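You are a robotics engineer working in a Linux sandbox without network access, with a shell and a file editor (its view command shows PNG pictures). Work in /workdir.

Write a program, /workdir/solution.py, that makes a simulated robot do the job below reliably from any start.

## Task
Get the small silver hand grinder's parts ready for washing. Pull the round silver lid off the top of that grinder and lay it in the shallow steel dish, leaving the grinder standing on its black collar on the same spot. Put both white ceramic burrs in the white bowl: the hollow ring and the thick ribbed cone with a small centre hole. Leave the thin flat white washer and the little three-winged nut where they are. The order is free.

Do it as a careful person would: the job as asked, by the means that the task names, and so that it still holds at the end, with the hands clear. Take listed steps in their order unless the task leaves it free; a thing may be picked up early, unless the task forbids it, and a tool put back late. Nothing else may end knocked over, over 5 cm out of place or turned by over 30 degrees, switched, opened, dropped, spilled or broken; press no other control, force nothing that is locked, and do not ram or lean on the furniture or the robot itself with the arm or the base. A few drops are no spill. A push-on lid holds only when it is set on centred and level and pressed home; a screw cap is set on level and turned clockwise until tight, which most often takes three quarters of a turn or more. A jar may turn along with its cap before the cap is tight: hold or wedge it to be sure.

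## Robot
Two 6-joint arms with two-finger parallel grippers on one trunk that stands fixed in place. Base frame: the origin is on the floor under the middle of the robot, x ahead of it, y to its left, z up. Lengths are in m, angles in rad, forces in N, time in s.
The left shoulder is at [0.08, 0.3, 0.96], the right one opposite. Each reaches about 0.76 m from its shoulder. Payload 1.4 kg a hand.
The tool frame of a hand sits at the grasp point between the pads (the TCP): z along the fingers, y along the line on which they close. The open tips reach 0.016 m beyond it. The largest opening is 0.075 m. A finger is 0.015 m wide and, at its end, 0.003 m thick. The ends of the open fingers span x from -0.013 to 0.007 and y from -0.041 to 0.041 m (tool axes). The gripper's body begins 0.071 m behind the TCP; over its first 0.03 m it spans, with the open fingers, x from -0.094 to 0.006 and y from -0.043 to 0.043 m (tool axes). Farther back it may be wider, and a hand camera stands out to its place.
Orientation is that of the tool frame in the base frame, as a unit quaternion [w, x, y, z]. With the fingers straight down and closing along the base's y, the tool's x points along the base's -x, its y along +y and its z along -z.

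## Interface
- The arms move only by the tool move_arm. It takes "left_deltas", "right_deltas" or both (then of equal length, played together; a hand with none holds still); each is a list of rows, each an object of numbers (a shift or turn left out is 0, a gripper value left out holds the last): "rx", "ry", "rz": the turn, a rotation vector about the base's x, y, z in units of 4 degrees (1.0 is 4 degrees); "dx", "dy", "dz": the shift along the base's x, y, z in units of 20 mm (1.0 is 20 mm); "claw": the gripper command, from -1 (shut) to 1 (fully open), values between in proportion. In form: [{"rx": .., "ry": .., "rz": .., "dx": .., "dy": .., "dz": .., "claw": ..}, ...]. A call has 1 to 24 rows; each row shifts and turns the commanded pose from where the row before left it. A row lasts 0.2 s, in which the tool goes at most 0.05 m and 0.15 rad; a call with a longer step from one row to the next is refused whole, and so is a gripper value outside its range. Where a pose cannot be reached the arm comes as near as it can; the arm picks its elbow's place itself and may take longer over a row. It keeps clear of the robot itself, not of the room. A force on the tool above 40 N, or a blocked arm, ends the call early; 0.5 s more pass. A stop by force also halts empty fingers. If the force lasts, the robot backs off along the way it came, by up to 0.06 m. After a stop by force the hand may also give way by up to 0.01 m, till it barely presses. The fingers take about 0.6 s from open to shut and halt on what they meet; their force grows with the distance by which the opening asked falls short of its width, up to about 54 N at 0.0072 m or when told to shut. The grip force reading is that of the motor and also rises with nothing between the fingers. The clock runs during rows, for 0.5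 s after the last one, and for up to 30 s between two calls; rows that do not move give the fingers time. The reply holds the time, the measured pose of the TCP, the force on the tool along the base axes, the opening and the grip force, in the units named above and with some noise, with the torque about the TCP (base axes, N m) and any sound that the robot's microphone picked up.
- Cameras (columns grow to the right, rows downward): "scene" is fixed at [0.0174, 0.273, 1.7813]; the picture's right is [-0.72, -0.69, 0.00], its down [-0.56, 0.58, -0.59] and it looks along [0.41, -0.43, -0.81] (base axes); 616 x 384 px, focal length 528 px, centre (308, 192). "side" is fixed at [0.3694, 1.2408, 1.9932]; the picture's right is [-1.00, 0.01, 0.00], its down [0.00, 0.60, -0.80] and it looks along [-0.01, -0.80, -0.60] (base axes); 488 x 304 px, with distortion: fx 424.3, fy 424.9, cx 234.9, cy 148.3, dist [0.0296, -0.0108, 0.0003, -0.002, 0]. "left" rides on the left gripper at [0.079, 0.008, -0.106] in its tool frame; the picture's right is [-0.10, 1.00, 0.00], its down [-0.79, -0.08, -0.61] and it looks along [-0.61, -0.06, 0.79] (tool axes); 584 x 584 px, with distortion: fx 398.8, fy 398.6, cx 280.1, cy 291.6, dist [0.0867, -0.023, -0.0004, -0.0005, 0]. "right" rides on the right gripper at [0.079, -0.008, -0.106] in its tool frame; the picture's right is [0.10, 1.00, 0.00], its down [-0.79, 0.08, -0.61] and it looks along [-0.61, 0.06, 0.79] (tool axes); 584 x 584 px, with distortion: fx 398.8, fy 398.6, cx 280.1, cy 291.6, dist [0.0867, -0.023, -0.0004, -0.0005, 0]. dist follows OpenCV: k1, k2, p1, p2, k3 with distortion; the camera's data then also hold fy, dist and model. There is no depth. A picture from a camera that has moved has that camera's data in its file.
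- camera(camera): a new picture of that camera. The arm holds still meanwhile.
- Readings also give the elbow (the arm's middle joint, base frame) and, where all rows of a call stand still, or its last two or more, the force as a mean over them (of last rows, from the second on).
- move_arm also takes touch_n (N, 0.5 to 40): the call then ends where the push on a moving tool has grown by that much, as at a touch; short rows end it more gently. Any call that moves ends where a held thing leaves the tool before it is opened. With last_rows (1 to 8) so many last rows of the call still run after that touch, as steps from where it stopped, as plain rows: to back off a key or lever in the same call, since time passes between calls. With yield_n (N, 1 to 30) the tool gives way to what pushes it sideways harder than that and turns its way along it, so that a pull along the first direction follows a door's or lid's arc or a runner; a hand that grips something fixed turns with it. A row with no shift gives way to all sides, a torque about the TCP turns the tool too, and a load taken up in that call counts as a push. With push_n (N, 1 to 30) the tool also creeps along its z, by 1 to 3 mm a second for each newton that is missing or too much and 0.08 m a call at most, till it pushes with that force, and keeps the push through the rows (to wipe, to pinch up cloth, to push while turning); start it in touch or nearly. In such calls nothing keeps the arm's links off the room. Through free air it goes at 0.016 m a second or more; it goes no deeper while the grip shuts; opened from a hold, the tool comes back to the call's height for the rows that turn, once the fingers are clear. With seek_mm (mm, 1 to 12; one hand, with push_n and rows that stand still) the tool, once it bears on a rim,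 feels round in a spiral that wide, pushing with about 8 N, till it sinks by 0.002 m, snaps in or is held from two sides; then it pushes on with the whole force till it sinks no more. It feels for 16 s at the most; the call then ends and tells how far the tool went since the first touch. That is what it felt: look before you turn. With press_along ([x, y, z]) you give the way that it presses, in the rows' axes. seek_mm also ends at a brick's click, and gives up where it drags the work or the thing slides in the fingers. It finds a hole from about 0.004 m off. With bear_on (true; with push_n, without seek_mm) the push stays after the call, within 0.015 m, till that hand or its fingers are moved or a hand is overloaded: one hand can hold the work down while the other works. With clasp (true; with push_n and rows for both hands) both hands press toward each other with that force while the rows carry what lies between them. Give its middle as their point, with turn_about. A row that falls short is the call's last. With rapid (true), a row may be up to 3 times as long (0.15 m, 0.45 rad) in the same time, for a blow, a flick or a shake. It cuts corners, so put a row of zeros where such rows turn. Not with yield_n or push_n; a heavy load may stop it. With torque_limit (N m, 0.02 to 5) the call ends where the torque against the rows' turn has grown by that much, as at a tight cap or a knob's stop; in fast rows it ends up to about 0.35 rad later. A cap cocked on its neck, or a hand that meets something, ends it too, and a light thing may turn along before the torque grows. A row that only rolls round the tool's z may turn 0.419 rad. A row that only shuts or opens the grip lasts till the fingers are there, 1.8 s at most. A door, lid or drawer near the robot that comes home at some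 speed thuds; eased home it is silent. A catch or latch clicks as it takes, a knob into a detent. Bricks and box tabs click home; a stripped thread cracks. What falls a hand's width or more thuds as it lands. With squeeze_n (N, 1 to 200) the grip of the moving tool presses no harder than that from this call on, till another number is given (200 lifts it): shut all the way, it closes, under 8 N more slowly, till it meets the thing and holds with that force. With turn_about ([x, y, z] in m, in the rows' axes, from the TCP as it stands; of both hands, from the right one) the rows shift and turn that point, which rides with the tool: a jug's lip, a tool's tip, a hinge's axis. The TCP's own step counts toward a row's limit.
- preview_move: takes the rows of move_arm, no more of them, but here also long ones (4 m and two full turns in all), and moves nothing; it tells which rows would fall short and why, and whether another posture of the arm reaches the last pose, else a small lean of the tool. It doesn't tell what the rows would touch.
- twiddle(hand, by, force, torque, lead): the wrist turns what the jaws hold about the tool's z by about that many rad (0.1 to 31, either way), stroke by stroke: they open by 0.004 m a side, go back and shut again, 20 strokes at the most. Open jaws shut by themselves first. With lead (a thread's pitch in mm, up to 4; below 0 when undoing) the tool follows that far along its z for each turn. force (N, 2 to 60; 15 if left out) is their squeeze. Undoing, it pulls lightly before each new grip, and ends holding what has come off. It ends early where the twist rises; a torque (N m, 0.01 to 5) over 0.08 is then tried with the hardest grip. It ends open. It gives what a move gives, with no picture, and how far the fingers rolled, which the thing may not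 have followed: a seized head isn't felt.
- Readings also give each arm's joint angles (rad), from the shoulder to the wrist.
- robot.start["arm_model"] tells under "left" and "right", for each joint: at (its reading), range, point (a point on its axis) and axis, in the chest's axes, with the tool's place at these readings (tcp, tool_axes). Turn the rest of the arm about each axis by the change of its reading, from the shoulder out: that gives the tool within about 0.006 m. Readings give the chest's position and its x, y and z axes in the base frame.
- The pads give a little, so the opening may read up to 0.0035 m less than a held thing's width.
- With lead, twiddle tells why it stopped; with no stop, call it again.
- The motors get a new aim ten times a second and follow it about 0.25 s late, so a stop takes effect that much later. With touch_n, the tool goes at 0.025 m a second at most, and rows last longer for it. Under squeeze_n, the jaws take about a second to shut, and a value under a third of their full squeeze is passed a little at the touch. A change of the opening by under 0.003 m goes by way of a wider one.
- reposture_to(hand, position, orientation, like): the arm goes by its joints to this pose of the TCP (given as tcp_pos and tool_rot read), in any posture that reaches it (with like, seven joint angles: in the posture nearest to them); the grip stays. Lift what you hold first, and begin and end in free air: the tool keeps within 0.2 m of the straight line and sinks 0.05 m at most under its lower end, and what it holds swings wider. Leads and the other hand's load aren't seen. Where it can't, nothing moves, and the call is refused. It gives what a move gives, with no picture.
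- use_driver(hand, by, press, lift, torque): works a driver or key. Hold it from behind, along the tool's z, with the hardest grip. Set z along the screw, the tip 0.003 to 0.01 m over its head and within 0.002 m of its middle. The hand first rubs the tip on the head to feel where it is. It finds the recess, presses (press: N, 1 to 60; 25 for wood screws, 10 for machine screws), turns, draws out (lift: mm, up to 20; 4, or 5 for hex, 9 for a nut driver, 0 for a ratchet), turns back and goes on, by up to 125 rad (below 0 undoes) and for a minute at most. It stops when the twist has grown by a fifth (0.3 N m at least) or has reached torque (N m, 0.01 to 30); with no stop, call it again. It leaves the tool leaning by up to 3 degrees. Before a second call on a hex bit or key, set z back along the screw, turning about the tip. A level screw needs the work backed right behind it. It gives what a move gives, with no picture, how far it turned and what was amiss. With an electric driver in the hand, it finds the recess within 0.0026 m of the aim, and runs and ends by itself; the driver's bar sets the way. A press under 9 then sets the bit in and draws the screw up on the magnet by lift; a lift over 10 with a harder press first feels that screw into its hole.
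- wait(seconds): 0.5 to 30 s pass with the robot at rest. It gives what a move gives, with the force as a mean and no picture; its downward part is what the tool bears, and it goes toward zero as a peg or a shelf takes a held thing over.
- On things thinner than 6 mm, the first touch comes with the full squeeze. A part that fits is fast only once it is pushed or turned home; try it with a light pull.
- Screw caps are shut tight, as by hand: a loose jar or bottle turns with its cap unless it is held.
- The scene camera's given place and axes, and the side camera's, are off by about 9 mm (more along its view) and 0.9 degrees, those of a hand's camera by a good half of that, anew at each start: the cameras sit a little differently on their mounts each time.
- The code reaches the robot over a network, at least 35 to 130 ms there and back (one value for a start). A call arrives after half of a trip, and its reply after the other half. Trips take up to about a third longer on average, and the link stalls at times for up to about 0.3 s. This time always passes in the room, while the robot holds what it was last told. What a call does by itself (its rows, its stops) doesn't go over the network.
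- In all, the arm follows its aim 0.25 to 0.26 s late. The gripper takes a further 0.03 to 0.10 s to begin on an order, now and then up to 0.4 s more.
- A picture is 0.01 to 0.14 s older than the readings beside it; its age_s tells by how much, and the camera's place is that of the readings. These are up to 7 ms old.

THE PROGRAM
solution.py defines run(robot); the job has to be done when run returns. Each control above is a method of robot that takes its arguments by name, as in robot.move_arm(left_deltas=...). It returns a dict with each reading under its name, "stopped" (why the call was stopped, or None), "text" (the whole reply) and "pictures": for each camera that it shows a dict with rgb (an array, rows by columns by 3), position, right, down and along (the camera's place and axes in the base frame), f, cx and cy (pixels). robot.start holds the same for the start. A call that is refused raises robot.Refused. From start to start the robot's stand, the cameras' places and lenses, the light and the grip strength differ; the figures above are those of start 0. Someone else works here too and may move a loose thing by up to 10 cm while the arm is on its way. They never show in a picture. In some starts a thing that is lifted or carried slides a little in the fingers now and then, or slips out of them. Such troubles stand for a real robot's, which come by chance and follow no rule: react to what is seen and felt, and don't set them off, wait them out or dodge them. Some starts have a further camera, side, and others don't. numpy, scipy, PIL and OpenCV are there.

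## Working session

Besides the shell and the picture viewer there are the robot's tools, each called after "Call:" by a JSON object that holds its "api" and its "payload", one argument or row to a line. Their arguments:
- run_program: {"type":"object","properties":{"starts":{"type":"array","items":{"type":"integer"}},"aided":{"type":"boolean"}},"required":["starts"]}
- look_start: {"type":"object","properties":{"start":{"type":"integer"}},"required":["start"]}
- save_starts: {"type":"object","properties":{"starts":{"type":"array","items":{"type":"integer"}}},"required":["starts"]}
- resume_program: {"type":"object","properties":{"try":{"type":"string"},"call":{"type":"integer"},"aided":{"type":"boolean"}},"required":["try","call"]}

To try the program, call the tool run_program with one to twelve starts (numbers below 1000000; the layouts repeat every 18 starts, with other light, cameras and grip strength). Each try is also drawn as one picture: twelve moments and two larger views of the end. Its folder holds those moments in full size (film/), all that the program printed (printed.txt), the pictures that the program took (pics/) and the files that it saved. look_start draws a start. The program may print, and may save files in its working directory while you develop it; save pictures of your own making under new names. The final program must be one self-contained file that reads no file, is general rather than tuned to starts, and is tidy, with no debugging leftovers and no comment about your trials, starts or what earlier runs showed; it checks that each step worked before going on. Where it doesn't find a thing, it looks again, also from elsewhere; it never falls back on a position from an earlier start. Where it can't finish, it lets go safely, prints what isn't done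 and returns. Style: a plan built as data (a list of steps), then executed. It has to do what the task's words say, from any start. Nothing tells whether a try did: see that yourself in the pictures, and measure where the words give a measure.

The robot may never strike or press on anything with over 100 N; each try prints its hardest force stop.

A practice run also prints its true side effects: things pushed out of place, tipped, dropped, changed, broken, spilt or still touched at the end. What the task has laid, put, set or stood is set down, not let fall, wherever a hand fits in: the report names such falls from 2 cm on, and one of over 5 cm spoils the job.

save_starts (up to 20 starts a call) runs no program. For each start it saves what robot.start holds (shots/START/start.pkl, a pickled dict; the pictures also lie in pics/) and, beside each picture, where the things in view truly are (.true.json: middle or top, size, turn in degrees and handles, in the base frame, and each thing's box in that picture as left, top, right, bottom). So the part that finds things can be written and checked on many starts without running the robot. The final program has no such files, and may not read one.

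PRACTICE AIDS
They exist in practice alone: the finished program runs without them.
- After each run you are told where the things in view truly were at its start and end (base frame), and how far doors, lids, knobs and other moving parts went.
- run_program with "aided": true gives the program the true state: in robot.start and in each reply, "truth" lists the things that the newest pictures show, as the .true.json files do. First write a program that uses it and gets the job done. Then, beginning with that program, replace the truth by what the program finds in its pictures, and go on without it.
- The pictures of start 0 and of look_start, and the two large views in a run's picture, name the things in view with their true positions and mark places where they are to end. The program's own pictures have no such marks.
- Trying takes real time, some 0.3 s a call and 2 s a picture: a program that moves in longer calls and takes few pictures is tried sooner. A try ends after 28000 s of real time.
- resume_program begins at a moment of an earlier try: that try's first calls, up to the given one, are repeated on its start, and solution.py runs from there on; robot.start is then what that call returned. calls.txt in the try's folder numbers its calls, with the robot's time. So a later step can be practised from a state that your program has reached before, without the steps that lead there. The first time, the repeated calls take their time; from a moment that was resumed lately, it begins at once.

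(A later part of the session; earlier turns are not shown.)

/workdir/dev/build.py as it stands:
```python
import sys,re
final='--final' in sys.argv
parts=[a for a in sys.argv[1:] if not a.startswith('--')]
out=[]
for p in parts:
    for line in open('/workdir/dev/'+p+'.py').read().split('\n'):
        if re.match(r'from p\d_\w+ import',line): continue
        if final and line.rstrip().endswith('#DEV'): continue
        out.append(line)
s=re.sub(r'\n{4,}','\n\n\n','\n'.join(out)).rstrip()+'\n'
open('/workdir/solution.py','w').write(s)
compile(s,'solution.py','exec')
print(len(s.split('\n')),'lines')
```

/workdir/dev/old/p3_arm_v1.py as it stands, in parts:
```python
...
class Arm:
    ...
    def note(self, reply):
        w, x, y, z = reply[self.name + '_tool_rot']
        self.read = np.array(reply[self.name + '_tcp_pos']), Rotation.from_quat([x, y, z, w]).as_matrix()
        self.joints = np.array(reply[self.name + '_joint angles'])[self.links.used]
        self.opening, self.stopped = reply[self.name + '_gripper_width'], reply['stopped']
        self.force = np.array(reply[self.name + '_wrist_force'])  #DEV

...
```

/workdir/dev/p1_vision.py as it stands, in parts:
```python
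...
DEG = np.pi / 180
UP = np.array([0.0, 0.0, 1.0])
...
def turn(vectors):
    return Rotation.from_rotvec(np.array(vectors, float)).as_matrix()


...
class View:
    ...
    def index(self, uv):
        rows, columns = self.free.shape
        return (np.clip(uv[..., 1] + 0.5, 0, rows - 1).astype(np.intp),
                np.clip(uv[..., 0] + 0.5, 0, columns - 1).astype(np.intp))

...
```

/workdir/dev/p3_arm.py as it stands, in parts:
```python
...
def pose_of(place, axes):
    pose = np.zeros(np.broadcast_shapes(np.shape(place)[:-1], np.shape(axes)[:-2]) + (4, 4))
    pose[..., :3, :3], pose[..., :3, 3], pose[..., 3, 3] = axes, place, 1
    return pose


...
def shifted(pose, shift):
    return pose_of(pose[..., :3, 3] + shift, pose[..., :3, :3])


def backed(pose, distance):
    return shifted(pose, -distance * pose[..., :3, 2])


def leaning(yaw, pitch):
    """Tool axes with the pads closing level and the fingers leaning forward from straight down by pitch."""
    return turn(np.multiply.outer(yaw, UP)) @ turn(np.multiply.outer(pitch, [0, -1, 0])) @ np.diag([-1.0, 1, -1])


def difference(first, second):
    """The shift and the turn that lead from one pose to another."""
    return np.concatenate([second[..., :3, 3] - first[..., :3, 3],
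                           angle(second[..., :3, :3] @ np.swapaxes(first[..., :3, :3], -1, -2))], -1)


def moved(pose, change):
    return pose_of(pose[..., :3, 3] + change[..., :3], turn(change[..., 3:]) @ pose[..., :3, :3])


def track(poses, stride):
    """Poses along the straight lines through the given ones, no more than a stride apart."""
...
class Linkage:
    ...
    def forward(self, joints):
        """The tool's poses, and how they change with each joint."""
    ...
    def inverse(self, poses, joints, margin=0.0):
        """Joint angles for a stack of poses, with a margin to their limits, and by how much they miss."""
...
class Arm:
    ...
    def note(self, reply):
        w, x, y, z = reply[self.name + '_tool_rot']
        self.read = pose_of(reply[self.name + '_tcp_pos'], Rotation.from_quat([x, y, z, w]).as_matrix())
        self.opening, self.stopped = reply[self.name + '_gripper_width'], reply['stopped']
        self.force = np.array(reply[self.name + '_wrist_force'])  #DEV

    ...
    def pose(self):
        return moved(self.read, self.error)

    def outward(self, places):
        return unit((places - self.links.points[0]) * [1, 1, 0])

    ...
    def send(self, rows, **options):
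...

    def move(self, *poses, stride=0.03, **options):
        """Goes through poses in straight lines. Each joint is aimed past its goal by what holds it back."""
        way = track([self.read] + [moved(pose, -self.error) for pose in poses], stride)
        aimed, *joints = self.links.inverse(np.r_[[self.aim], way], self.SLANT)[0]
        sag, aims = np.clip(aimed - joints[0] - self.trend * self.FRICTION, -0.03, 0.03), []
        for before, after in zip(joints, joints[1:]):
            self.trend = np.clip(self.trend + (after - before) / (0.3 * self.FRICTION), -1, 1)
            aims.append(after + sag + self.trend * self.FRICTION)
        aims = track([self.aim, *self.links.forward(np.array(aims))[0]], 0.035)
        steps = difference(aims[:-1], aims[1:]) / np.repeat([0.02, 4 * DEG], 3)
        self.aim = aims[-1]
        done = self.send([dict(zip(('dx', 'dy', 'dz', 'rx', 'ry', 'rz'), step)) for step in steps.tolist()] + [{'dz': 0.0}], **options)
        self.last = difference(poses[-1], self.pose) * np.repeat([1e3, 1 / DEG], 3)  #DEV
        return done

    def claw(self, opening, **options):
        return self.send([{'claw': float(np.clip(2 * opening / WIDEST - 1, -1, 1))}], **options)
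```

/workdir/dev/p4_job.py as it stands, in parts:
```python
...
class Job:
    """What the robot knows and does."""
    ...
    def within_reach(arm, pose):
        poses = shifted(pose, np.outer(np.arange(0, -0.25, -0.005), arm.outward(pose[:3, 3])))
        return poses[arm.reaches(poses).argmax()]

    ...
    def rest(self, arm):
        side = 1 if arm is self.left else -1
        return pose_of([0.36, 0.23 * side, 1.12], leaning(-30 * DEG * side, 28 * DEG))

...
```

View /workdir/dev/z.png

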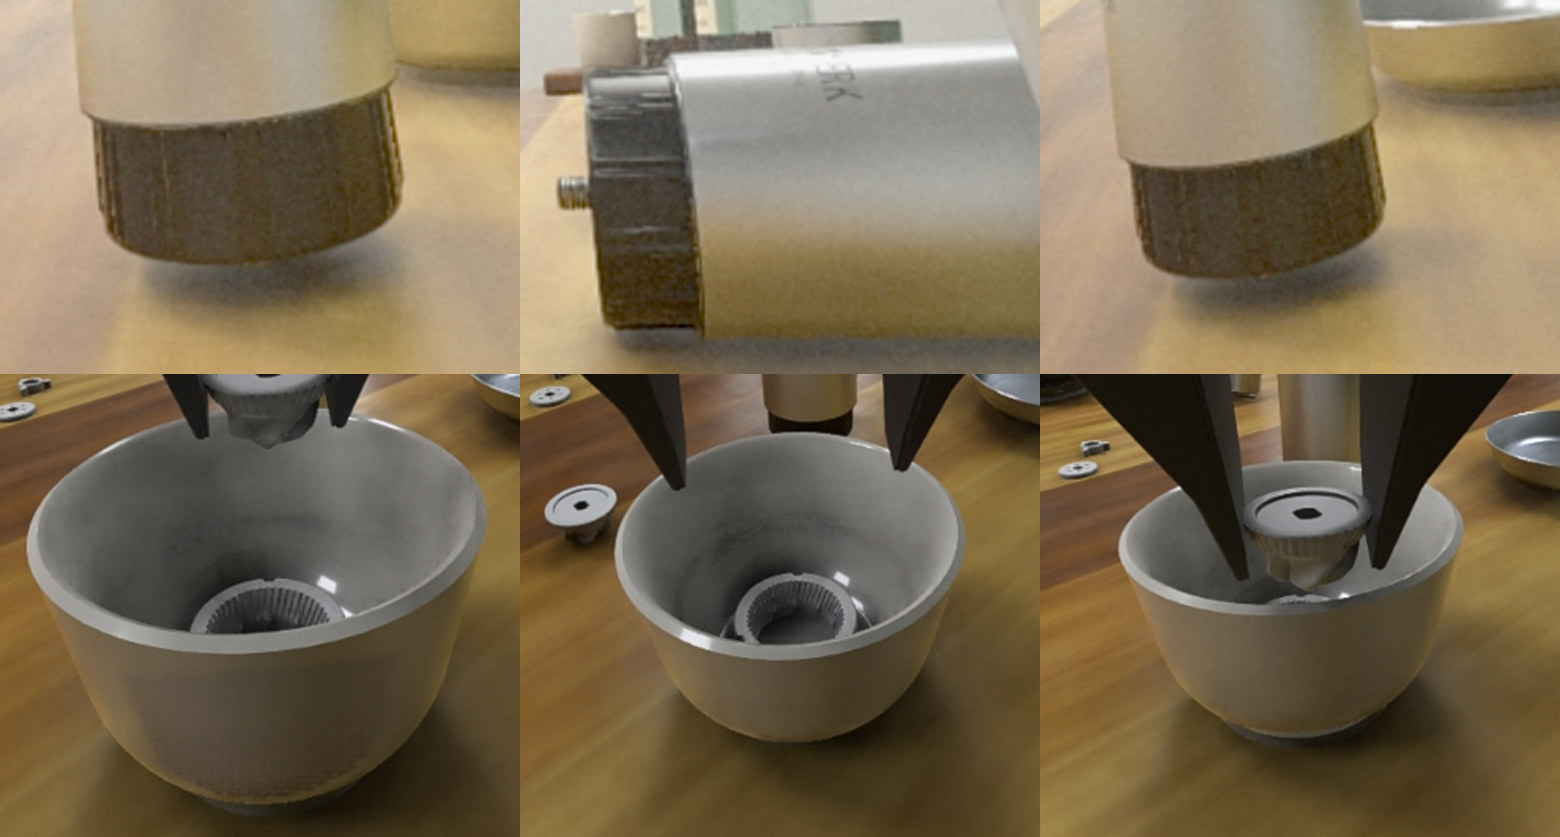

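```bash
cd /workdir/dev; python3 - <<'E'
s=open('p3_arm.py').read()
a=s.index('    def move(self');b=s.index('    def claw(')
s=s[:a]+'''    def move(self, *poses, stride=0.03, ease=0, **options):
        """Goes through poses in straight lines. Each joint is aimed past its goal by what holds it back."""
        way = track([self.read] + [moved(pose, -self.error) for pose in poses], stride)
        if ease:
            way = np.r_[way[:-2], track(way[-2:], ease)]
        joints = self.links.inverse(way, self.joints)[0]
        slopes, trends = self.links.forward(joints)[1], [self.trend]
        for change in np.diff(joints, axis=0):
            trends.append(np.clip(trends[-1] + change / (0.3 * self.FRICTION), -1, 1))
        leads = (slopes @ (np.array(trends) * self.FRICTION)[..., None])[..., 0]
        aims = track([self.aim, *moved(way, difference(self.read, self.aim) + leads - leads[0])[1:]], 0.035)
        steps = difference(aims[:-1], aims[1:]) / np.repeat([0.02, 4 * DEG], 3)
        self.aim, self.trend = aims[-1], trends[-1]
        done = self.send([dict(zip(('dx', 'dy', 'dz', 'rx', 'ry', 'rz'), step)) for step in steps.tolist()] + [{'dz': 0.0}], **options)
        self.last = difference(poses[-1], self.pose) * np.repeat([1e3, 1 / DEG], 3)  #DEV
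        return done

'''+s[b:]
s=s.replace('''        self.opening, self.stopped =''','''        self.joints = np.array(reply[self.name + '_joint angles'])[self.links.used]
        self.opening, self.stopped =''')
open('p3_arm.py','w').write(s)
E
cat > x5.py <<'E'
from p4_job import *
def run(robot):
    J=Job(robot);rng=np.random.default_rng(1);out=[]
    for a in J.arms: a.move(pose_of(np.r_[a.pose[:2,3],1.05],leaning(0,10*DEG)),J.rest(a))
    for a,p,yaw,pitch,extra in ((J.left,(.548,.131,1.05),-19,22,0.012),(J.left,(.637,.054,1.05),-59,52,0.003),(J.left,(.63,-.07,1.06),-10,65,0.005),
                          (J.right,(.50,-.11,1.05),90,45,0.005),(J.right,(.55,-.10,1.05),85,57,0.005)):
        if a is J.right and J.left.pose[0,3]>0.4: J.left.move(J.rest(J.left))
        g=J.within_reach(a,pose_of(p,leaning(yaw*DEG,pitch*DEG)));g=shifted(g,-extra*a.outward(g[:3,3]))
        F=turn(UP*yaw*DEG)
        for k,(stride,ease) in enumerate(((0.008,0),(0.003,0),(0.008,0.0015),(0.0015,0))):
            res=[]
            for t in range(5):
                a.move(J.within_reach(a,shifted(backed(g,0.06),rng.normal(0,0.004,3))))
                a.move(shifted(backed(g,0.022),rng.normal(0,0.001,3)),stride=max(stride,0.003),ease=ease);r=[a.last[:3]@F]
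                for c in range(3):
                    a.move(g,stride=stride if c==0 else (0.01,0.001)[k%2],ease=ease);r.append(a.last[:3]@F)
                res.append(r)
            res=np.array(res);out.append(res)
            print(a.name,yaw,pitch,'q3 %.2f'%a.joints[2],stride,ease,' | '.join(' '.join('%4.1f'%v for v in np.sqrt((res[:,c]**2).mean(0))) for c in range(4)),'zmean %.1f'%res[:,1,2].mean())
    pickle.dump(out,open('res.pkl','wb'))
E
python3 build.py p1_vision p2_world p3_arm p4_job x5 logger
```

```text
1053 lines
```

Call:
{"api": "run_program", "payload": {
  "starts": [0,3],
  "aided": true
}}

```text
start 0: the program ran to its end; ended at 995 s after 514 calls; force stops 0; side effects: none; picture: runs/009_start0/film.png
truly, at the start (base frame, m): small coffee grinder middle [0.53, -0.07, 0.961], turned 90.0 degrees; small grinder cone burr middle [0.54, 0.05, 0.908], turned 90.0 degrees; white cupping bowl middle [0.43, 0.03, 0.929], turned 90.0 degrees; small grinder ring burr middle [0.5, 0.13, 0.907], turned 90.0 degrees; dark roast jar lid middle [0.4, -0.64, 0.996], turned 90.0 degrees; dark roast jar middle [0.4, -0.64, 0.947], turned 90.0 degrees; small grinder catch cup middle [0.415, -0.296, 0.926], turned 90.0 degrees; plunger middle [0.449, 0.605, 1.023], turned 110.0 degrees; coffee press middle [0.44, 0.63, 0.986], turned 110.0 degrees; light roast jar lid middle [0.44, -0.75, 0.996], turned 90.0 degrees; steel parts dish middle [0.46, -0.19, 0.912], turned 90.0 degrees; light roast jar middle [0.44, -0.75, 0.947], turned 90.0 degrees; small grinder lid middle [0.53, -0.07, 1.0], turned 90.0 degrees
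truly, at the end (base frame, m): small coffee grinder middle [0.53, -0.07, 0.961], turned 90.0 degrees; small grinder cone burr middle [0.54, 0.05, 0.908], turned 90.0 degrees; white cupping bowl middle [0.43, 0.03, 0.929], turned 90.0 degrees; small grinder ring burr middle [0.5, 0.13, 0.907], turned 90.0 degrees; small grinder lid middle [0.53, -0.07, 1.0], turned 90.0 degrees; steel parts dish middle [0.46, -0.19, 0.912], turned 90.0 degrees; small grinder catch cup middle [0.415, -0.296, 0.926], turned 90.0 degrees; small grinder click washer middle [0.675, 0.008, 0.902], turned 105.0 degrees; small grinder adjustment nut middle [0.705, -0.012, 0.903], turned 130.0 degrees; small grinder crank knob middle [0.748, -0.169, 0.923], turned to -0.0 degrees (shut 0.0, open 360.0); small grinder crank handle middle [0.767, -0.121, 0.902], turned -112.0 degrees; plunger middle [0.449, 0.605, 1.023], turned 110.0 degrees; glass succulent planter middle [0.9, -0.05, 0.942], turned 90.0 degrees; coffee press middle [0.44, 0.63, 0.986], turned 110.0 degrees; tall grinder crank knob middle [0.76, -0.487, 1.091], turned to 0.0 degrees (shut 0.0, open 360.0)
truly, parts that move: small grinder crank knob turns from 0 (shut) to 360 (open) degrees: -0 at the start, -0 to -0 on the way, -0 at the end; tall grinder crank knob turns from 0 (shut) to 360 (open) degrees: 0 at the start, 0 to 0 on the way, 0 at the end

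start 3: the program ran to its end; ended at 961 s after 514 calls; force stops 0; side effects: none; picture: runs/009_start3/film.png
truly, at the start (base frame, m): small coffee grinder middle [0.53, -0.07, 0.961], turned 90.0 degrees; small grinder cone burr middle [0.54, 0.05, 0.908], turned 90.0 degrees; white cupping bowl middle [0.43, 0.03, 0.929], turned 90.0 degrees; small grinder ring burr middle [0.5, 0.13, 0.907], turned 90.0 degrees; dark roast jar lid middle [0.4, -0.64, 0.996], turned 90.0 degrees; dark roast jar middle [0.4, -0.64, 0.947], turned 90.0 degrees; small grinder catch cup middle [0.415, -0.296, 0.926], turned 90.0 degrees; plunger middle [0.449, 0.605, 1.023], turned 110.0 degrees; coffee press middle [0.44, 0.63, 0.986], turned 110.0 degrees; light roast jar lid middle [0.44, -0.75, 0.996], turned 90.0 degrees; light roast jar middle [0.44, -0.75, 0.947], turned 90.0 degrees; steel parts dish middle [0.46, -0.19, 0.912], turned 90.0 degrees; small grinder lid middle [0.53, -0.07, 1.0], turned 90.0 degrees
truly, at the end (base frame, m): small coffee grinder middle [0.53, -0.07, 0.961], turned 90.0 degrees; small grinder cone burr middle [0.54, 0.05, 0.908], turned 90.0 degrees; white cupping bowl middle [0.43, 0.03, 0.929], turned 90.0 degrees; small grinder ring burr middle [0.5, 0.13, 0.907], turned 90.0 degrees; small grinder lid middle [0.53, -0.07, 1.0], turned 90.0 degrees; steel parts dish middle [0.46, -0.19, 0.912], turned 90.0 degrees; small grinder click washer middle [0.675, 0.008, 0.902], turned 105.0 degrees; small grinder catch cup middle [0.415, -0.296, 0.926], turned 90.0 degrees; small grinder adjustment nut middle [0.705, -0.012, 0.903], turned 130.0 degrees; small grinder crank knob middle [0.748, -0.169, 0.923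], turned to -0.0 degrees (shut 0.0, open 360.0); small grinder crank handle middle [0.767, -0.121, 0.902], turned -112.0 degrees; plunger middle [0.449, 0.605, 1.023], turned 110.0 degrees; glass succulent planter middle [0.9, -0.05, 0.942], turned 90.0 degrees; coffee press middle [0.44, 0.63, 0.986], turned 110.0 degrees; tall grinder crank knob middle [0.76, -0.487, 1.091], turned to 0.0 degrees (shut 0.0, open 360.0)
truly, parts that move: small grinder crank knob turns from 0 (shut) to 360 (open) degrees: -0 at the start, -0 to -0 on the way, -0 at the end; tall grinder crank knob turns from 0 (shut) to 360 (open) degrees: 0 at the start, 0 to 0 on the way, 0 at the end
```

```bash
cd /workdir/runs; cat 009_start*/trace.txt | cut -c1-170
```

```text
 27 left -19 22 q3 0.86 0.008 0  3.3  1.3  1.5 |  3.1  0.5  1.8 |  1.1  0.5  2.2 |  2.0  0.7  1.6 zmean 0.6
 57 left -19 22 q3 0.87 0.003 0  2.7  1.2  2.4 |  2.0  0.3  2.3 |  1.0  0.7  3.3 |  2.1  0.9  4.0 zmean 0.3
 82 left -19 22 q3 0.84 0.008 0.0015  3.0  1.2  2.4 |  1.7  0.4  2.8 |  1.4  0.4  4.2 |  1.8  0.7  2.4 zmean 2.3
112 left -19 22 q3 0.87 0.0015 0  2.2  0.7  1.4 |  1.0  0.5  2.5 |  0.9  0.7  2.4 |  0.9  0.8  0.9 zmean 1.4
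137 left -59 52 q3 0.66 0.008 0  1.5  1.8  9.8 |  0.7  1.0  5.8 |  1.5  1.7  5.4 |  1.0  1.1  4.4 zmean -0.7
162 left -59 52 q3 0.64 0.003 0  1.2  1.4  9.9 |  2.2  2.0  2.9 |  1.3  1.1  3.0 |  0.5  0.7  2.3 zmean -0.0
187 left -59 52 q3 0.67 0.008 0.0015  2.2  1.7  8.3 |  0.9  0.6  5.7 |  1.0  1.0  5.9 |  1.0  1.5  4.7 zmean -0.1
212 left -59 52 q3 0.65 0.0015 0  2.3  1.4  8.0 |  1.2  1.3  2.5 |  1.2  1.6  3.7 |  1.1  1.1  4.1 zmean -0.3
237 left -10 65 q3 0.69 0.008 0  1.9  1.2 13.5 |  1.5  1.1  3.6 |  0.5  0.4  4.4 |  1.1  1.0  0.8 zmean 3.2
262 left -10 65 q3 0.67 0.003 0  2.0  1.1 16.6 |  1.1  0.8  2.6 |  0.8  1.0  3.8 |  0.9  0.6  6.3 zmean 2.1
287 left -10 65 q3 0.67 0.008 0.0015  1.6  0.7 15.6 |  1.0  1.0  1.4 |  0.9  1.2  2.1 |  0.9  0.9  3.1 zmean 0.9
312 left -10 65 q3 0.67 0.0015 0  1.3  1.3 13.7 |  0.8  0.7  1.5 |  0.9  0.7  2.0 |  1.1  0.9  1.0 zmean 0.7
314   HALT right None ['right hand out of reach, approached as far as the arm can: row 9 (row 9: joint 4 at its end (1 is at the shoulder); short by 0.011 m and 0.105 rad
315   HALT right None ['right hand out of reach, approached as far as the arm can: row 6 (row 6: joint 4 at its end (1 is at the shoulder); short by 0.005 m and 0.035 rad
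319   HALT right None ['right hand out of reach, approached as far as the arm can: row 2 (row 2: joint 4 at its end (1 is at the shoulder); short by 0.025 m and 0.0 rad)'
324   HALT right None ['right hand out of reach, approached as far as the arm can: row 1 (row 1: joint 4 at its end (1 is at the shoulder); short by 0.01 m and 0.0 rad)']
325   HALT right None ['right hand out of reach, approached as far as the arm can: row 2 (row 2: joint 4 at its end (1 is at the shoulder); short by 0.005 m and 0.017 rad
329   HALT right None ['right hand out of reach, approached as far as the arm can: row 1 (row 1: joint 4 at its end (1 is at the shoulder); short by 0.013 m and 0.0 rad)'
330   HALT right None ['right hand out of reach, approached as far as the arm can: row 1 (row 1: joint 4 at its end (1 is at the shoulder); short by 0.006 m and 0.017 rad
334   HALT right None ['right hand out of reach, approached as far as the arm can: row 2 (row 2: joint 4 at its end (1 is at the shoulder); short by 0.02 m and 0.0 rad)']
338 right 90 45 q3 1.04 0.008 0  6.1  2.0  6.1 |  1.3  3.8  3.2 |  0.8  1.4  4.9 |  0.5  1.6  4.2 zmean -3.0
339   HALT right None ['right hand out of reach, approached as far as the arm can: row 2 (row 2: joint 4 at its end (1 is at the shoulder); short by 0.022 m and 0.0 rad)'
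340   HALT right None ['right hand out of reach, approached as far as the arm can: row 2 (row 2: joint 4 at its end (1 is at the shoulder); short by 0.004 m and 0.0 rad)'
344   HALT right None ['right hand out of reach, approached as far as the arm can: row 1 (row 1: joint 4 at its end (1 is at the shoulder); short by 0.011 m and 0.0 rad)'
345   HALT right None ['right hand out of reach, approached as far as the arm can: row 3 (row 3: joint 4 at its end (1 is at the shoulder); short by 0.004 m and 0.017 rad
349   HALT right None ['right hand out of reach, approached as far as the arm can: row 1 (row 1: joint 4 at its end (1 is at the shoulder); short by 0.009 m and 0.0 rad)'
350   HALT right None ['right hand out of reach, approached as far as the arm can: row 3 (row 3: joint 4 at its end (1 is at the shoulder); short by 0.004 m and 0.017 rad
354   HALT right None ['right hand out of reach, approached as far as the arm can: row 1 (row 1: joint 4 at its end (1 is at the shoulder); short by 0.009 m and 0.0 rad)'
359   HALT right None ['right hand out of reach, approached as far as the arm can: row 2 (row 2: joint 4 at its end (1 is at the shoulder); short by 0.023 m and 0.0 rad)'
360   HALT right None ['right hand out of reach, approached as far as the arm can: row 2 (row 2: joint 4 at its end (1 is at the shoulder); short by 0.003 m and 0.017 rad
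363 right 90 45 q3 1.04 0.003 0  1.7  1.7  6.4 |  2.1  3.6  2.1 |  0.6  1.9  4.7 |  1.2  1.2  4.5 zmean -1.2
364   HALT right None ['right hand out of reach, approached as far as the arm can: row 2 (row 2: joint 4 at its end (1 is at the shoulder); short by 0.022 m and 0.0 rad)'
365   HALT right None ['right hand out of reach, approached as far as the arm can: row 4 (row 4: joint 4 at its end (1 is at the shoulder); short by 0.004 m and 0.017 rad
369   HALT right None ['right hand out of reach, approached as far as the arm can: row 2 (row 2: joint 4 at its end (1 is at the shoulder); short by 0.023 m and 0.0 rad)'
374   HALT right None ['right hand out of reach, approached as far as the arm can: row 2 (row 2: joint 4 at its end (1 is at the shoulder); short by 0.022 m and 0.0 rad)'
379   HALT right None ['right hand out of reach, approached as far as the arm can: row 2 (row 2: joint 4 at its end (1 is at the shoulder); short by 0.022 m and 0.0 rad)'
384   HALT right None ['right hand out of reach, approached as far as the arm can: row 2 (row 2: joint 4 at its end (1 is at the shoulder); short by 0.022 m and 0.0 rad)'
385   HALT right None ['right hand out of reach, approached as far as the arm can: row 2 (row 2: joint 4 at its end (1 is at the shoulder); short by 0.003 m and 0.017 rad
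388 right 90 45 q3 1.03 0.008 0.0015  1.4  3.2  5.9 |  2.0  5.3  2.4 |  1.1  1.9  4.2 |  0.9  1.9  4.6 zmean -2.0
389   HALT right None ['right hand out of reach, approached as far as the arm can: row 2 (row 2: joint 4 at its end (1 is at the shoulder); short by 0.023 m and 0.0 rad)'
390   HALT right None ['right hand out of reach, approached as far as the arm can: row 2 (row 2: joint 4 at its end (1 is at the shoulder); short by 0.003 m and 0.017 rad
394   HALT right None ['right hand out of reach, approached as far as the arm can: row 1 (row 1: joint 4 at its end (1 is at the shoulder); short by 0.011 m and 0.0 rad)'
395   HALT right None ['right hand out of reach, approached as far as the arm can: row 2 (row 2: joint 4 at its end (1 is at the shoulder); short by 0.003 m and 0.017 rad
399   HALT right None ['right hand out of reach, approached as far as the arm can: row 1 (row 1: joint 4 at its end (1 is at the shoulder); short by 0.01 m and 0.017 rad)
400   HALT right None ['right hand out of reach, approached as far as the arm can: row 2 (row 2: joint 4 at its end (1 is at the shoulder); short by 0.005 m and 0.017 rad
404   HALT right None ['right hand out of reach, approached as far as the arm can: row 2 (row 2: joint 4 at its end (1 is at the shoulder); short by 0.022 m and 0.0 rad)'
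409   HALT right None ['right hand out of reach, approached as far as the arm can: row 1 (row 1: joint 4 at its end (1 is at the shoulder); short by 0.01 m and 0.017 rad)
413 right 90 45 q3 1.02 0.0015 0  1.8  2.8  4.4 |  2.0  3.5  4.8 |  0.7  1.7  2.4 |  0.6  1.6  2.2 zmean -4.0
414   HALT right None ['right hand out of reach, approached as far as the arm can: row 2 (row 2: joint 4 at its end (1 is at the shoulder); short by 0.018 m and 0.052 rad
419   HALT right None ['right hand out of reach, approached as far as the arm can: row 2 (row 2: joint 4 at its end (1 is at the shoulder); short by 0.031 m and 0.0 rad)'
424   HALT right None ['right hand out of reach, approached as far as the arm can: row 2 (row 2: joint 4 at its end (1 is at the shoulder); short by 0.011 m and 0.0 rad)'
438 right 85 57 q3 0.72 0.008 0  1.4  6.5  5.0 |  1.1  8.8  3.0 |  0.6  1.7  2.4 |  0.7  2.0  4.2 zmean -1.4
439   HALT right None ['right hand out of reach, approached as far as the arm can: row 2 (row 2: joint 4 at its end (1 is at the shoulder); short by 0.009 m and 0.0 rad)'
444   HALT right None ['right hand out of reach, approached as far as the arm can: row 2 (row 2: joint 4 at its end (1 is at the shoulder); short by 0.03 m and 0.017 rad)
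449   HALT right None ['right hand out of reach, approached as far as the arm can: row 2 (row 2: joint 4 at its end (1 is at the shoulder); short by 0.028 m and 0.017 rad
454   HALT right None ['right hand out of reach, approached as far as the arm can: row 3 (row 3: joint 4 at its end (1 is at the shoulder); short by 0.023 m and 0.017 rad
459   HALT right None ['right hand out of reach, approached as far as the arm can: row 2 (row 2: joint 4 at its end (1 is at the shoulder); short by 0.012 m and 0.0 rad)'
463 right 85 57 q3 0.70 0.003 0  2.2  4.9  7.5 |  1.4  8.2  3.5 |  0.9  1.3  2.8 |  1.3  1.6  5.5 zmean 2.2
469   HALT right None ['right hand out of reach, approached as far as the arm can: row 2 (row 2: joint 4 at its end (1 is at the shoulder); short by 0.012 m and 0.0 rad)'
474   HALT right None ['right hand out of reach, approached as far as the arm can: row 2 (row 2: joint 4 at its end (1 is at the shoulder); short by 0.011 m and 0.0 rad)'
479   HALT right None ['right hand out of reach, approached as far as the arm can: row 2 (row 2: joint 4 at its end (1 is at the shoulder); short by 0.02 m and 0.017 rad)
484   HALT right None ['right hand out of reach, approached as far as the arm can: row 2 (row 2: joint 4 at its end (1 is at the shoulder); short by 0.021 m and 0.017 rad
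488 right 85 57 q3 0.73 0.008 0.0015  2.2  8.2  5.6 |  2.5 13.6  4.8 |  1.1  2.8  2.9 |  1.3  1.8  2.7 zmean -4.1
489   HALT right None ['right hand out of reach, approached as far as the arm can: row 2 (row 2: joint 4 at its end (1 is at the shoulder); short by 0.028 m and 0.017 rad
494   HALT right None ['right hand out of reach, approached as far as the arm can: row 3 (row 3: joint 4 at its end (1 is at the shoulder); short by 0.024 m and 0.017 rad
499   HALT right None ['right hand out of reach, approached as far as the arm can: row 2 (row 2: joint 4 at its end (1 is at the shoulder); short by 0.008 m and 0.0 rad)'
510   HALT right None ['right hand out of reach, approached as far as the arm can: row 3 (row 3: joint 4 at its end (1 is at the shoulder); short by 0.023 m and 0.0 rad)'
514 right 85 57 q3 0.72 0.0015 0  1.7  3.9  4.9 |  1.3 10.0  2.8 |  0.3  0.9  3.5 |  0.7  0.9  4.4 zmean -2.3
 27 left -19 22 q3 0.86 0.008 0  0.9  1.4  1.2 |  0.8  0.9  2.6 |  0.8  0.8  2.2 |  0.9  0.4  2.7 zmean -2.5
 57 left -19 22 q3 0.88 0.003 0  0.8  1.6  1.0 |  0.5  1.1  2.5 |  0.6  0.5  3.2 |  0.7  0.7  2.5 zmean -2.3
 82 left -19 22 q3 0.85 0.008 0.0015  1.0  1.2  1.3 |  0.8  0.8  2.5 |  1.0  0.7  2.8 |  1.7  0.5  4.3 zmean -1.4
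112 left -19 22 q3 0.84 0.0015 0  1.3  1.3  2.1 |  0.5  1.2  2.3 |  0.8  0.5  1.3 |  0.5  0.4  3.4 zmean -2.0
137 left -59 52 q3 0.65 0.008 0  1.6  2.3  5.8 |  0.6  0.9  2.1 |  0.6  1.0  3.7 |  0.6  0.8  3.8 zmean 0.3
162 left -59 52 q3 0.68 0.003 0  1.1  1.1  5.1 |  1.0  0.7  2.4 |  1.0  0.8  2.5 |  1.0  1.0  2.4 zmean -0.6
187 left -59 52 q3 0.67 0.008 0.0015  1.1  2.1  5.4 |  0.6  0.8  4.3 |  1.3  1.1  4.6 |  1.8  0.6  6.5 zmean -0.9
212 left -59 52 q3 0.65 0.0015 0  2.0  1.7  5.4 |  0.8  1.6  3.7 |  1.0  0.5  4.6 |  1.0  0.7  5.0 zmean 1.5
237 left -10 65 q3 0.65 0.008 0  1.2  2.8  3.7 |  1.5  1.0  1.1 |  0.8  0.9  4.7 |  1.0  1.0  5.9 zmean 0.1
262 left -10 65 q3 0.67 0.003 0  1.4  0.6  3.9 |  1.2  1.2  1.7 |  0.9  1.0  3.0 |  0.4  1.1  5.6 zmean -0.7
287 left -10 65 q3 0.64 0.008 0.0015  1.3  1.8  5.0 |  1.1  0.7  0.9 |  0.6  0.5  1.1 |  0.6  1.2  5.4 zmean -0.0
312 left -10 65 q3 0.69 0.0015 0  0.6  1.6  3.6 |  0.7  0.7  1.2 |  0.3  0.7  0.5 |  0.4  0.6  4.2 zmean 0.1
314   HALT right None ['right hand out of reach, approached as far as the arm can: row 9 (row 9: joint 4 at its end (1 is at the shoulder); short by 0.012 m and 0.105 rad
315   HALT right None ['right hand out of reach, approached as far as the arm can: row 7 (row 7: joint 4 at its end (1 is at the shoulder); short by 0.004 m and 0.035 rad
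319   HALT right None ['right hand out of reach, approached as far as the arm can: row 2 (row 2: joint 4 at its end (1 is at the shoulder); short by 0.024 m and 0.0 rad)'
324   HALT right None ['right hand out of reach, approached as far as the arm can: row 1 (row 1: joint 4 at its end (1 is at the shoulder); short by 0.005 m and 0.0 rad)'
329   HALT right None ['right hand out of reach, approached as far as the arm can: row 1 (row 1: joint 4 at its end (1 is at the shoulder); short by 0.009 m and 0.0 rad)'
334   HALT right None ['right hand out of reach, approached as far as the arm can: row 2 (row 2: joint 4 at its end (1 is at the shoulder); short by 0.021 m and 0.0 rad)'
338 right 90 45 q3 1.03 0.008 0  4.1  2.0  4.2 |  1.7  0.4  4.0 |  0.9  1.9  2.9 |  0.5  1.5  2.2 zmean -1.7
339   HALT right None ['right hand out of reach, approached as far as the arm can: row 1 (row 1: joint 4 at its end (1 is at the shoulder); short by 0.01 m and 0.0 rad)']
344   HALT right None ['right hand out of reach, approached as far as the arm can: row 1 (row 1: joint 4 at its end (1 is at the shoulder); short by 0.009 m and 0.0 rad)'
345   HALT right None ['right hand out of reach, approached as far as the arm can: row 2 (row 2: joint 4 at its end (1 is at the shoulder); short by 0.003 m and 0.017 rad
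349   HALT right None ['right hand out of reach, approached as far as the arm can: row 1 (row 1: joint 4 at its end (1 is at the shoulder); short by 0.007 m and 0.0 rad)'
350   HALT right None ['right hand out of reach, approached as far as the arm can: row 2 (row 2: joint 4 at its end (1 is at the shoulder); short by 0.004 m and 0.017 rad
354   HALT right None ['right hand out of reach, approached as far as the arm can: row 1 (row 1: joint 4 at its end (1 is at the shoulder); short by 0.012 m and 0.0 rad)'
359   HALT right None ['right hand out of reach, approached as far as the arm can: row 1 (row 1: joint 4 at its end (1 is at the shoulder); short by 0.01 m and 0.017 rad)
363 right 90 45 q3 1.01 0.003 0  1.2  1.1  2.3 |  2.1  1.2  4.6 |  1.0  1.1  2.2 |  0.6  1.1  1.5 zmean -2.0
364   HALT right None ['right hand out of reach, approached as far as the arm can: row 1 (row 1: joint 4 at its end (1 is at the shoulder); short by 0.009 m and 0.0 rad)'
369   HALT right None ['right hand out of reach, approached as far as the arm can: row 2 (row 2: joint 4 at its end (1 is at the shoulder); short by 0.022 m and 0.017 rad
374   HALT right None ['right hand out of reach, approached as far as the arm can: row 1 (row 1: joint 4 at its end (1 is at the shoulder); short by 0.011 m and 0.017 rad
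379   HALT right None ['right hand out of reach, approached as far as the arm can: row 2 (row 2: joint 4 at its end (1 is at the shoulder); short by 0.021 m and 0.0 rad)'
380   HALT right None ['right hand out of reach, approached as far as the arm can: row 3 (row 3: joint 4 at its end (1 is at the shoulder); short by 0.004 m and 0.017 rad
384   HALT right None ['right hand out of reach, approached as far as the arm can: row 1 (row 1: joint 4 at its end (1 is at the shoulder); short by 0.01 m and 0.017 rad)
388 right 90 45 q3 1.04 0.008 0.0015  0.8  1.0  3.0 |  1.6  0.6  2.2 |  0.6  0.7  3.6 |  0.5  0.8  3.6 zmean -2.0
389   HALT right None ['right hand out of reach, approached as far as the arm can: row 2 (row 2: joint 4 at its end (1 is at the shoulder); short by 0.023 m and 0.0 rad)'
394   HALT right None ['right hand out of reach, approached as far as the arm can: row 1 (row 1: joint 4 at its end (1 is at the shoulder); short by 0.008 m and 0.0 rad)'
399   HALT right None ['right hand out of reach, approached as far as the arm can: row 1 (row 1: joint 4 at its end (1 is at the shoulder); short by 0.012 m and 0.017 rad
404   HALT right None ['right hand out of reach, approached as far as the arm can: row 2 (row 2: joint 4 at its end (1 is at the shoulder); short by 0.021 m and 0.0 rad)'
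409   HALT right None ['right hand out of reach, approached as far as the arm can: row 1 (row 1: joint 4 at its end (1 is at the shoulder); short by 0.01 m and 0.0 rad)']
413 right 90 45 q3 1.02 0.0015 0  1.1  1.7  3.5 |  1.3  1.5  2.5 |  0.6  0.9  2.6 |  0.7  1.3  2.2 zmean 0.1
414   HALT right None ['right hand out of reach, approached as far as the arm can: row 2 (row 2: joint 4 at its end (1 is at the shoulder); short by 0.019 m and 0.052 rad
419   HALT right None ['right hand out of reach, approached as far as the arm can: row 2 (row 2: joint 4 at its end (1 is at the shoulder); short by 0.028 m and 0.0 rad)'
424   HALT right None ['right hand out of reach, approached as far as the arm can: row 2 (row 2: joint 4 at its end (1 is at the shoulder); short by 0.029 m and 0.0 rad)'
429   HALT right None ['right hand out of reach, approached as far as the arm can: row 2 (row 2: joint 4 at its end (1 is at the shoulder); short by 0.025 m and 0.0 rad)'
438 right 85 57 q3 0.72 0.008 0  2.5  4.0  7.6 |  0.7  1.6  3.6 |  0.6  0.3  3.6 |  1.0  1.0  5.0 zmean -0.7
439   HALT right None ['right hand out of reach, approached as far as the arm can: row 2 (row 2: joint 4 at its end (1 is at the shoulder); short by 0.013 m and 0.0 rad)'
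444   HALT right None ['right hand out of reach, approached as far as the arm can: row 2 (row 2: joint 4 at its end (1 is at the shoulder); short by 0.012 m and 0.0 rad)'
449   HALT right None ['right hand out of reach, approached as far as the arm can: row 2 (row 2: joint 4 at its end (1 is at the shoulder); short by 0.025 m and 0.017 rad
454   HALT right None ['right hand out of reach, approached as far as the arm can: row 3 (row 3: joint 4 at its end (1 is at the shoulder); short by 0.024 m and 0.0 rad)'
459   HALT right None ['right hand out of reach, approached as far as the arm can: row 2 (row 2: joint 4 at its end (1 is at the shoulder); short by 0.012 m and 0.0 rad)'
463 right 85 57 q3 0.69 0.003 0  1.7  2.8  9.0 |  1.3  2.0  3.5 |  0.6  0.6  2.9 |  1.0  0.6  4.9 zmean 1.5
469   HALT right None ['right hand out of reach, approached as far as the arm can: row 2 (row 2: joint 4 at its end (1 is at the shoulder); short by 0.011 m and 0.0 rad)'
474   HALT right None ['right hand out of reach, approached as far as the arm can: row 2 (row 2: joint 4 at its end (1 is at the shoulder); short by 0.009 m and 0.0 rad)'
479   HALT right None ['right hand out of reach, approached as far as the arm can: row 2 (row 2: joint 4 at its end (1 is at the shoulder); short by 0.026 m and 0.0 rad)'
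484   HALT right None ['right hand out of reach, approached as far as the arm can: row 2 (row 2: joint 4 at its end (1 is at the shoulder); short by 0.029 m and 0.017 rad
488 right 85 57 q3 0.72 0.008 0.0015  1.5  5.2  9.1 |  0.9  5.2  4.1 |  0.6  1.5  4.0 |  0.9  1.8  6.7 zmean -0.3
489   HALT right None ['right hand out of reach, approached as far as the arm can: row 2 (row 2: joint 4 at its end (1 is at the shoulder); short by 0.023 m and 0.0 rad)'
494   HALT right None ['right hand out of reach, approached as far as the arm can: row 3 (row 3: joint 4 at its end (1 is at the shoulder); short by 0.023 m and 0.0 rad)'
499   HALT right None ['right hand out of reach, approached as far as the arm can: row 2 (row 2: joint 4 at its end (1 is at the shoulder); short by 0.028 m and 0.017 rad
510   HALT right None ['right hand out of reach, approached as far as the arm can: row 3 (row 3: joint 4 at its end (1 is at the shoulder); short by 0.019 m and 0.0 rad)'
514 right 85 57 q3 0.74 0.0015 0  1.3  2.8  4.6 |  1.3  2.3  4.0 |  0.9  0.9  5.7 |  1.0  1.3  8.0 zmean -3.0
```

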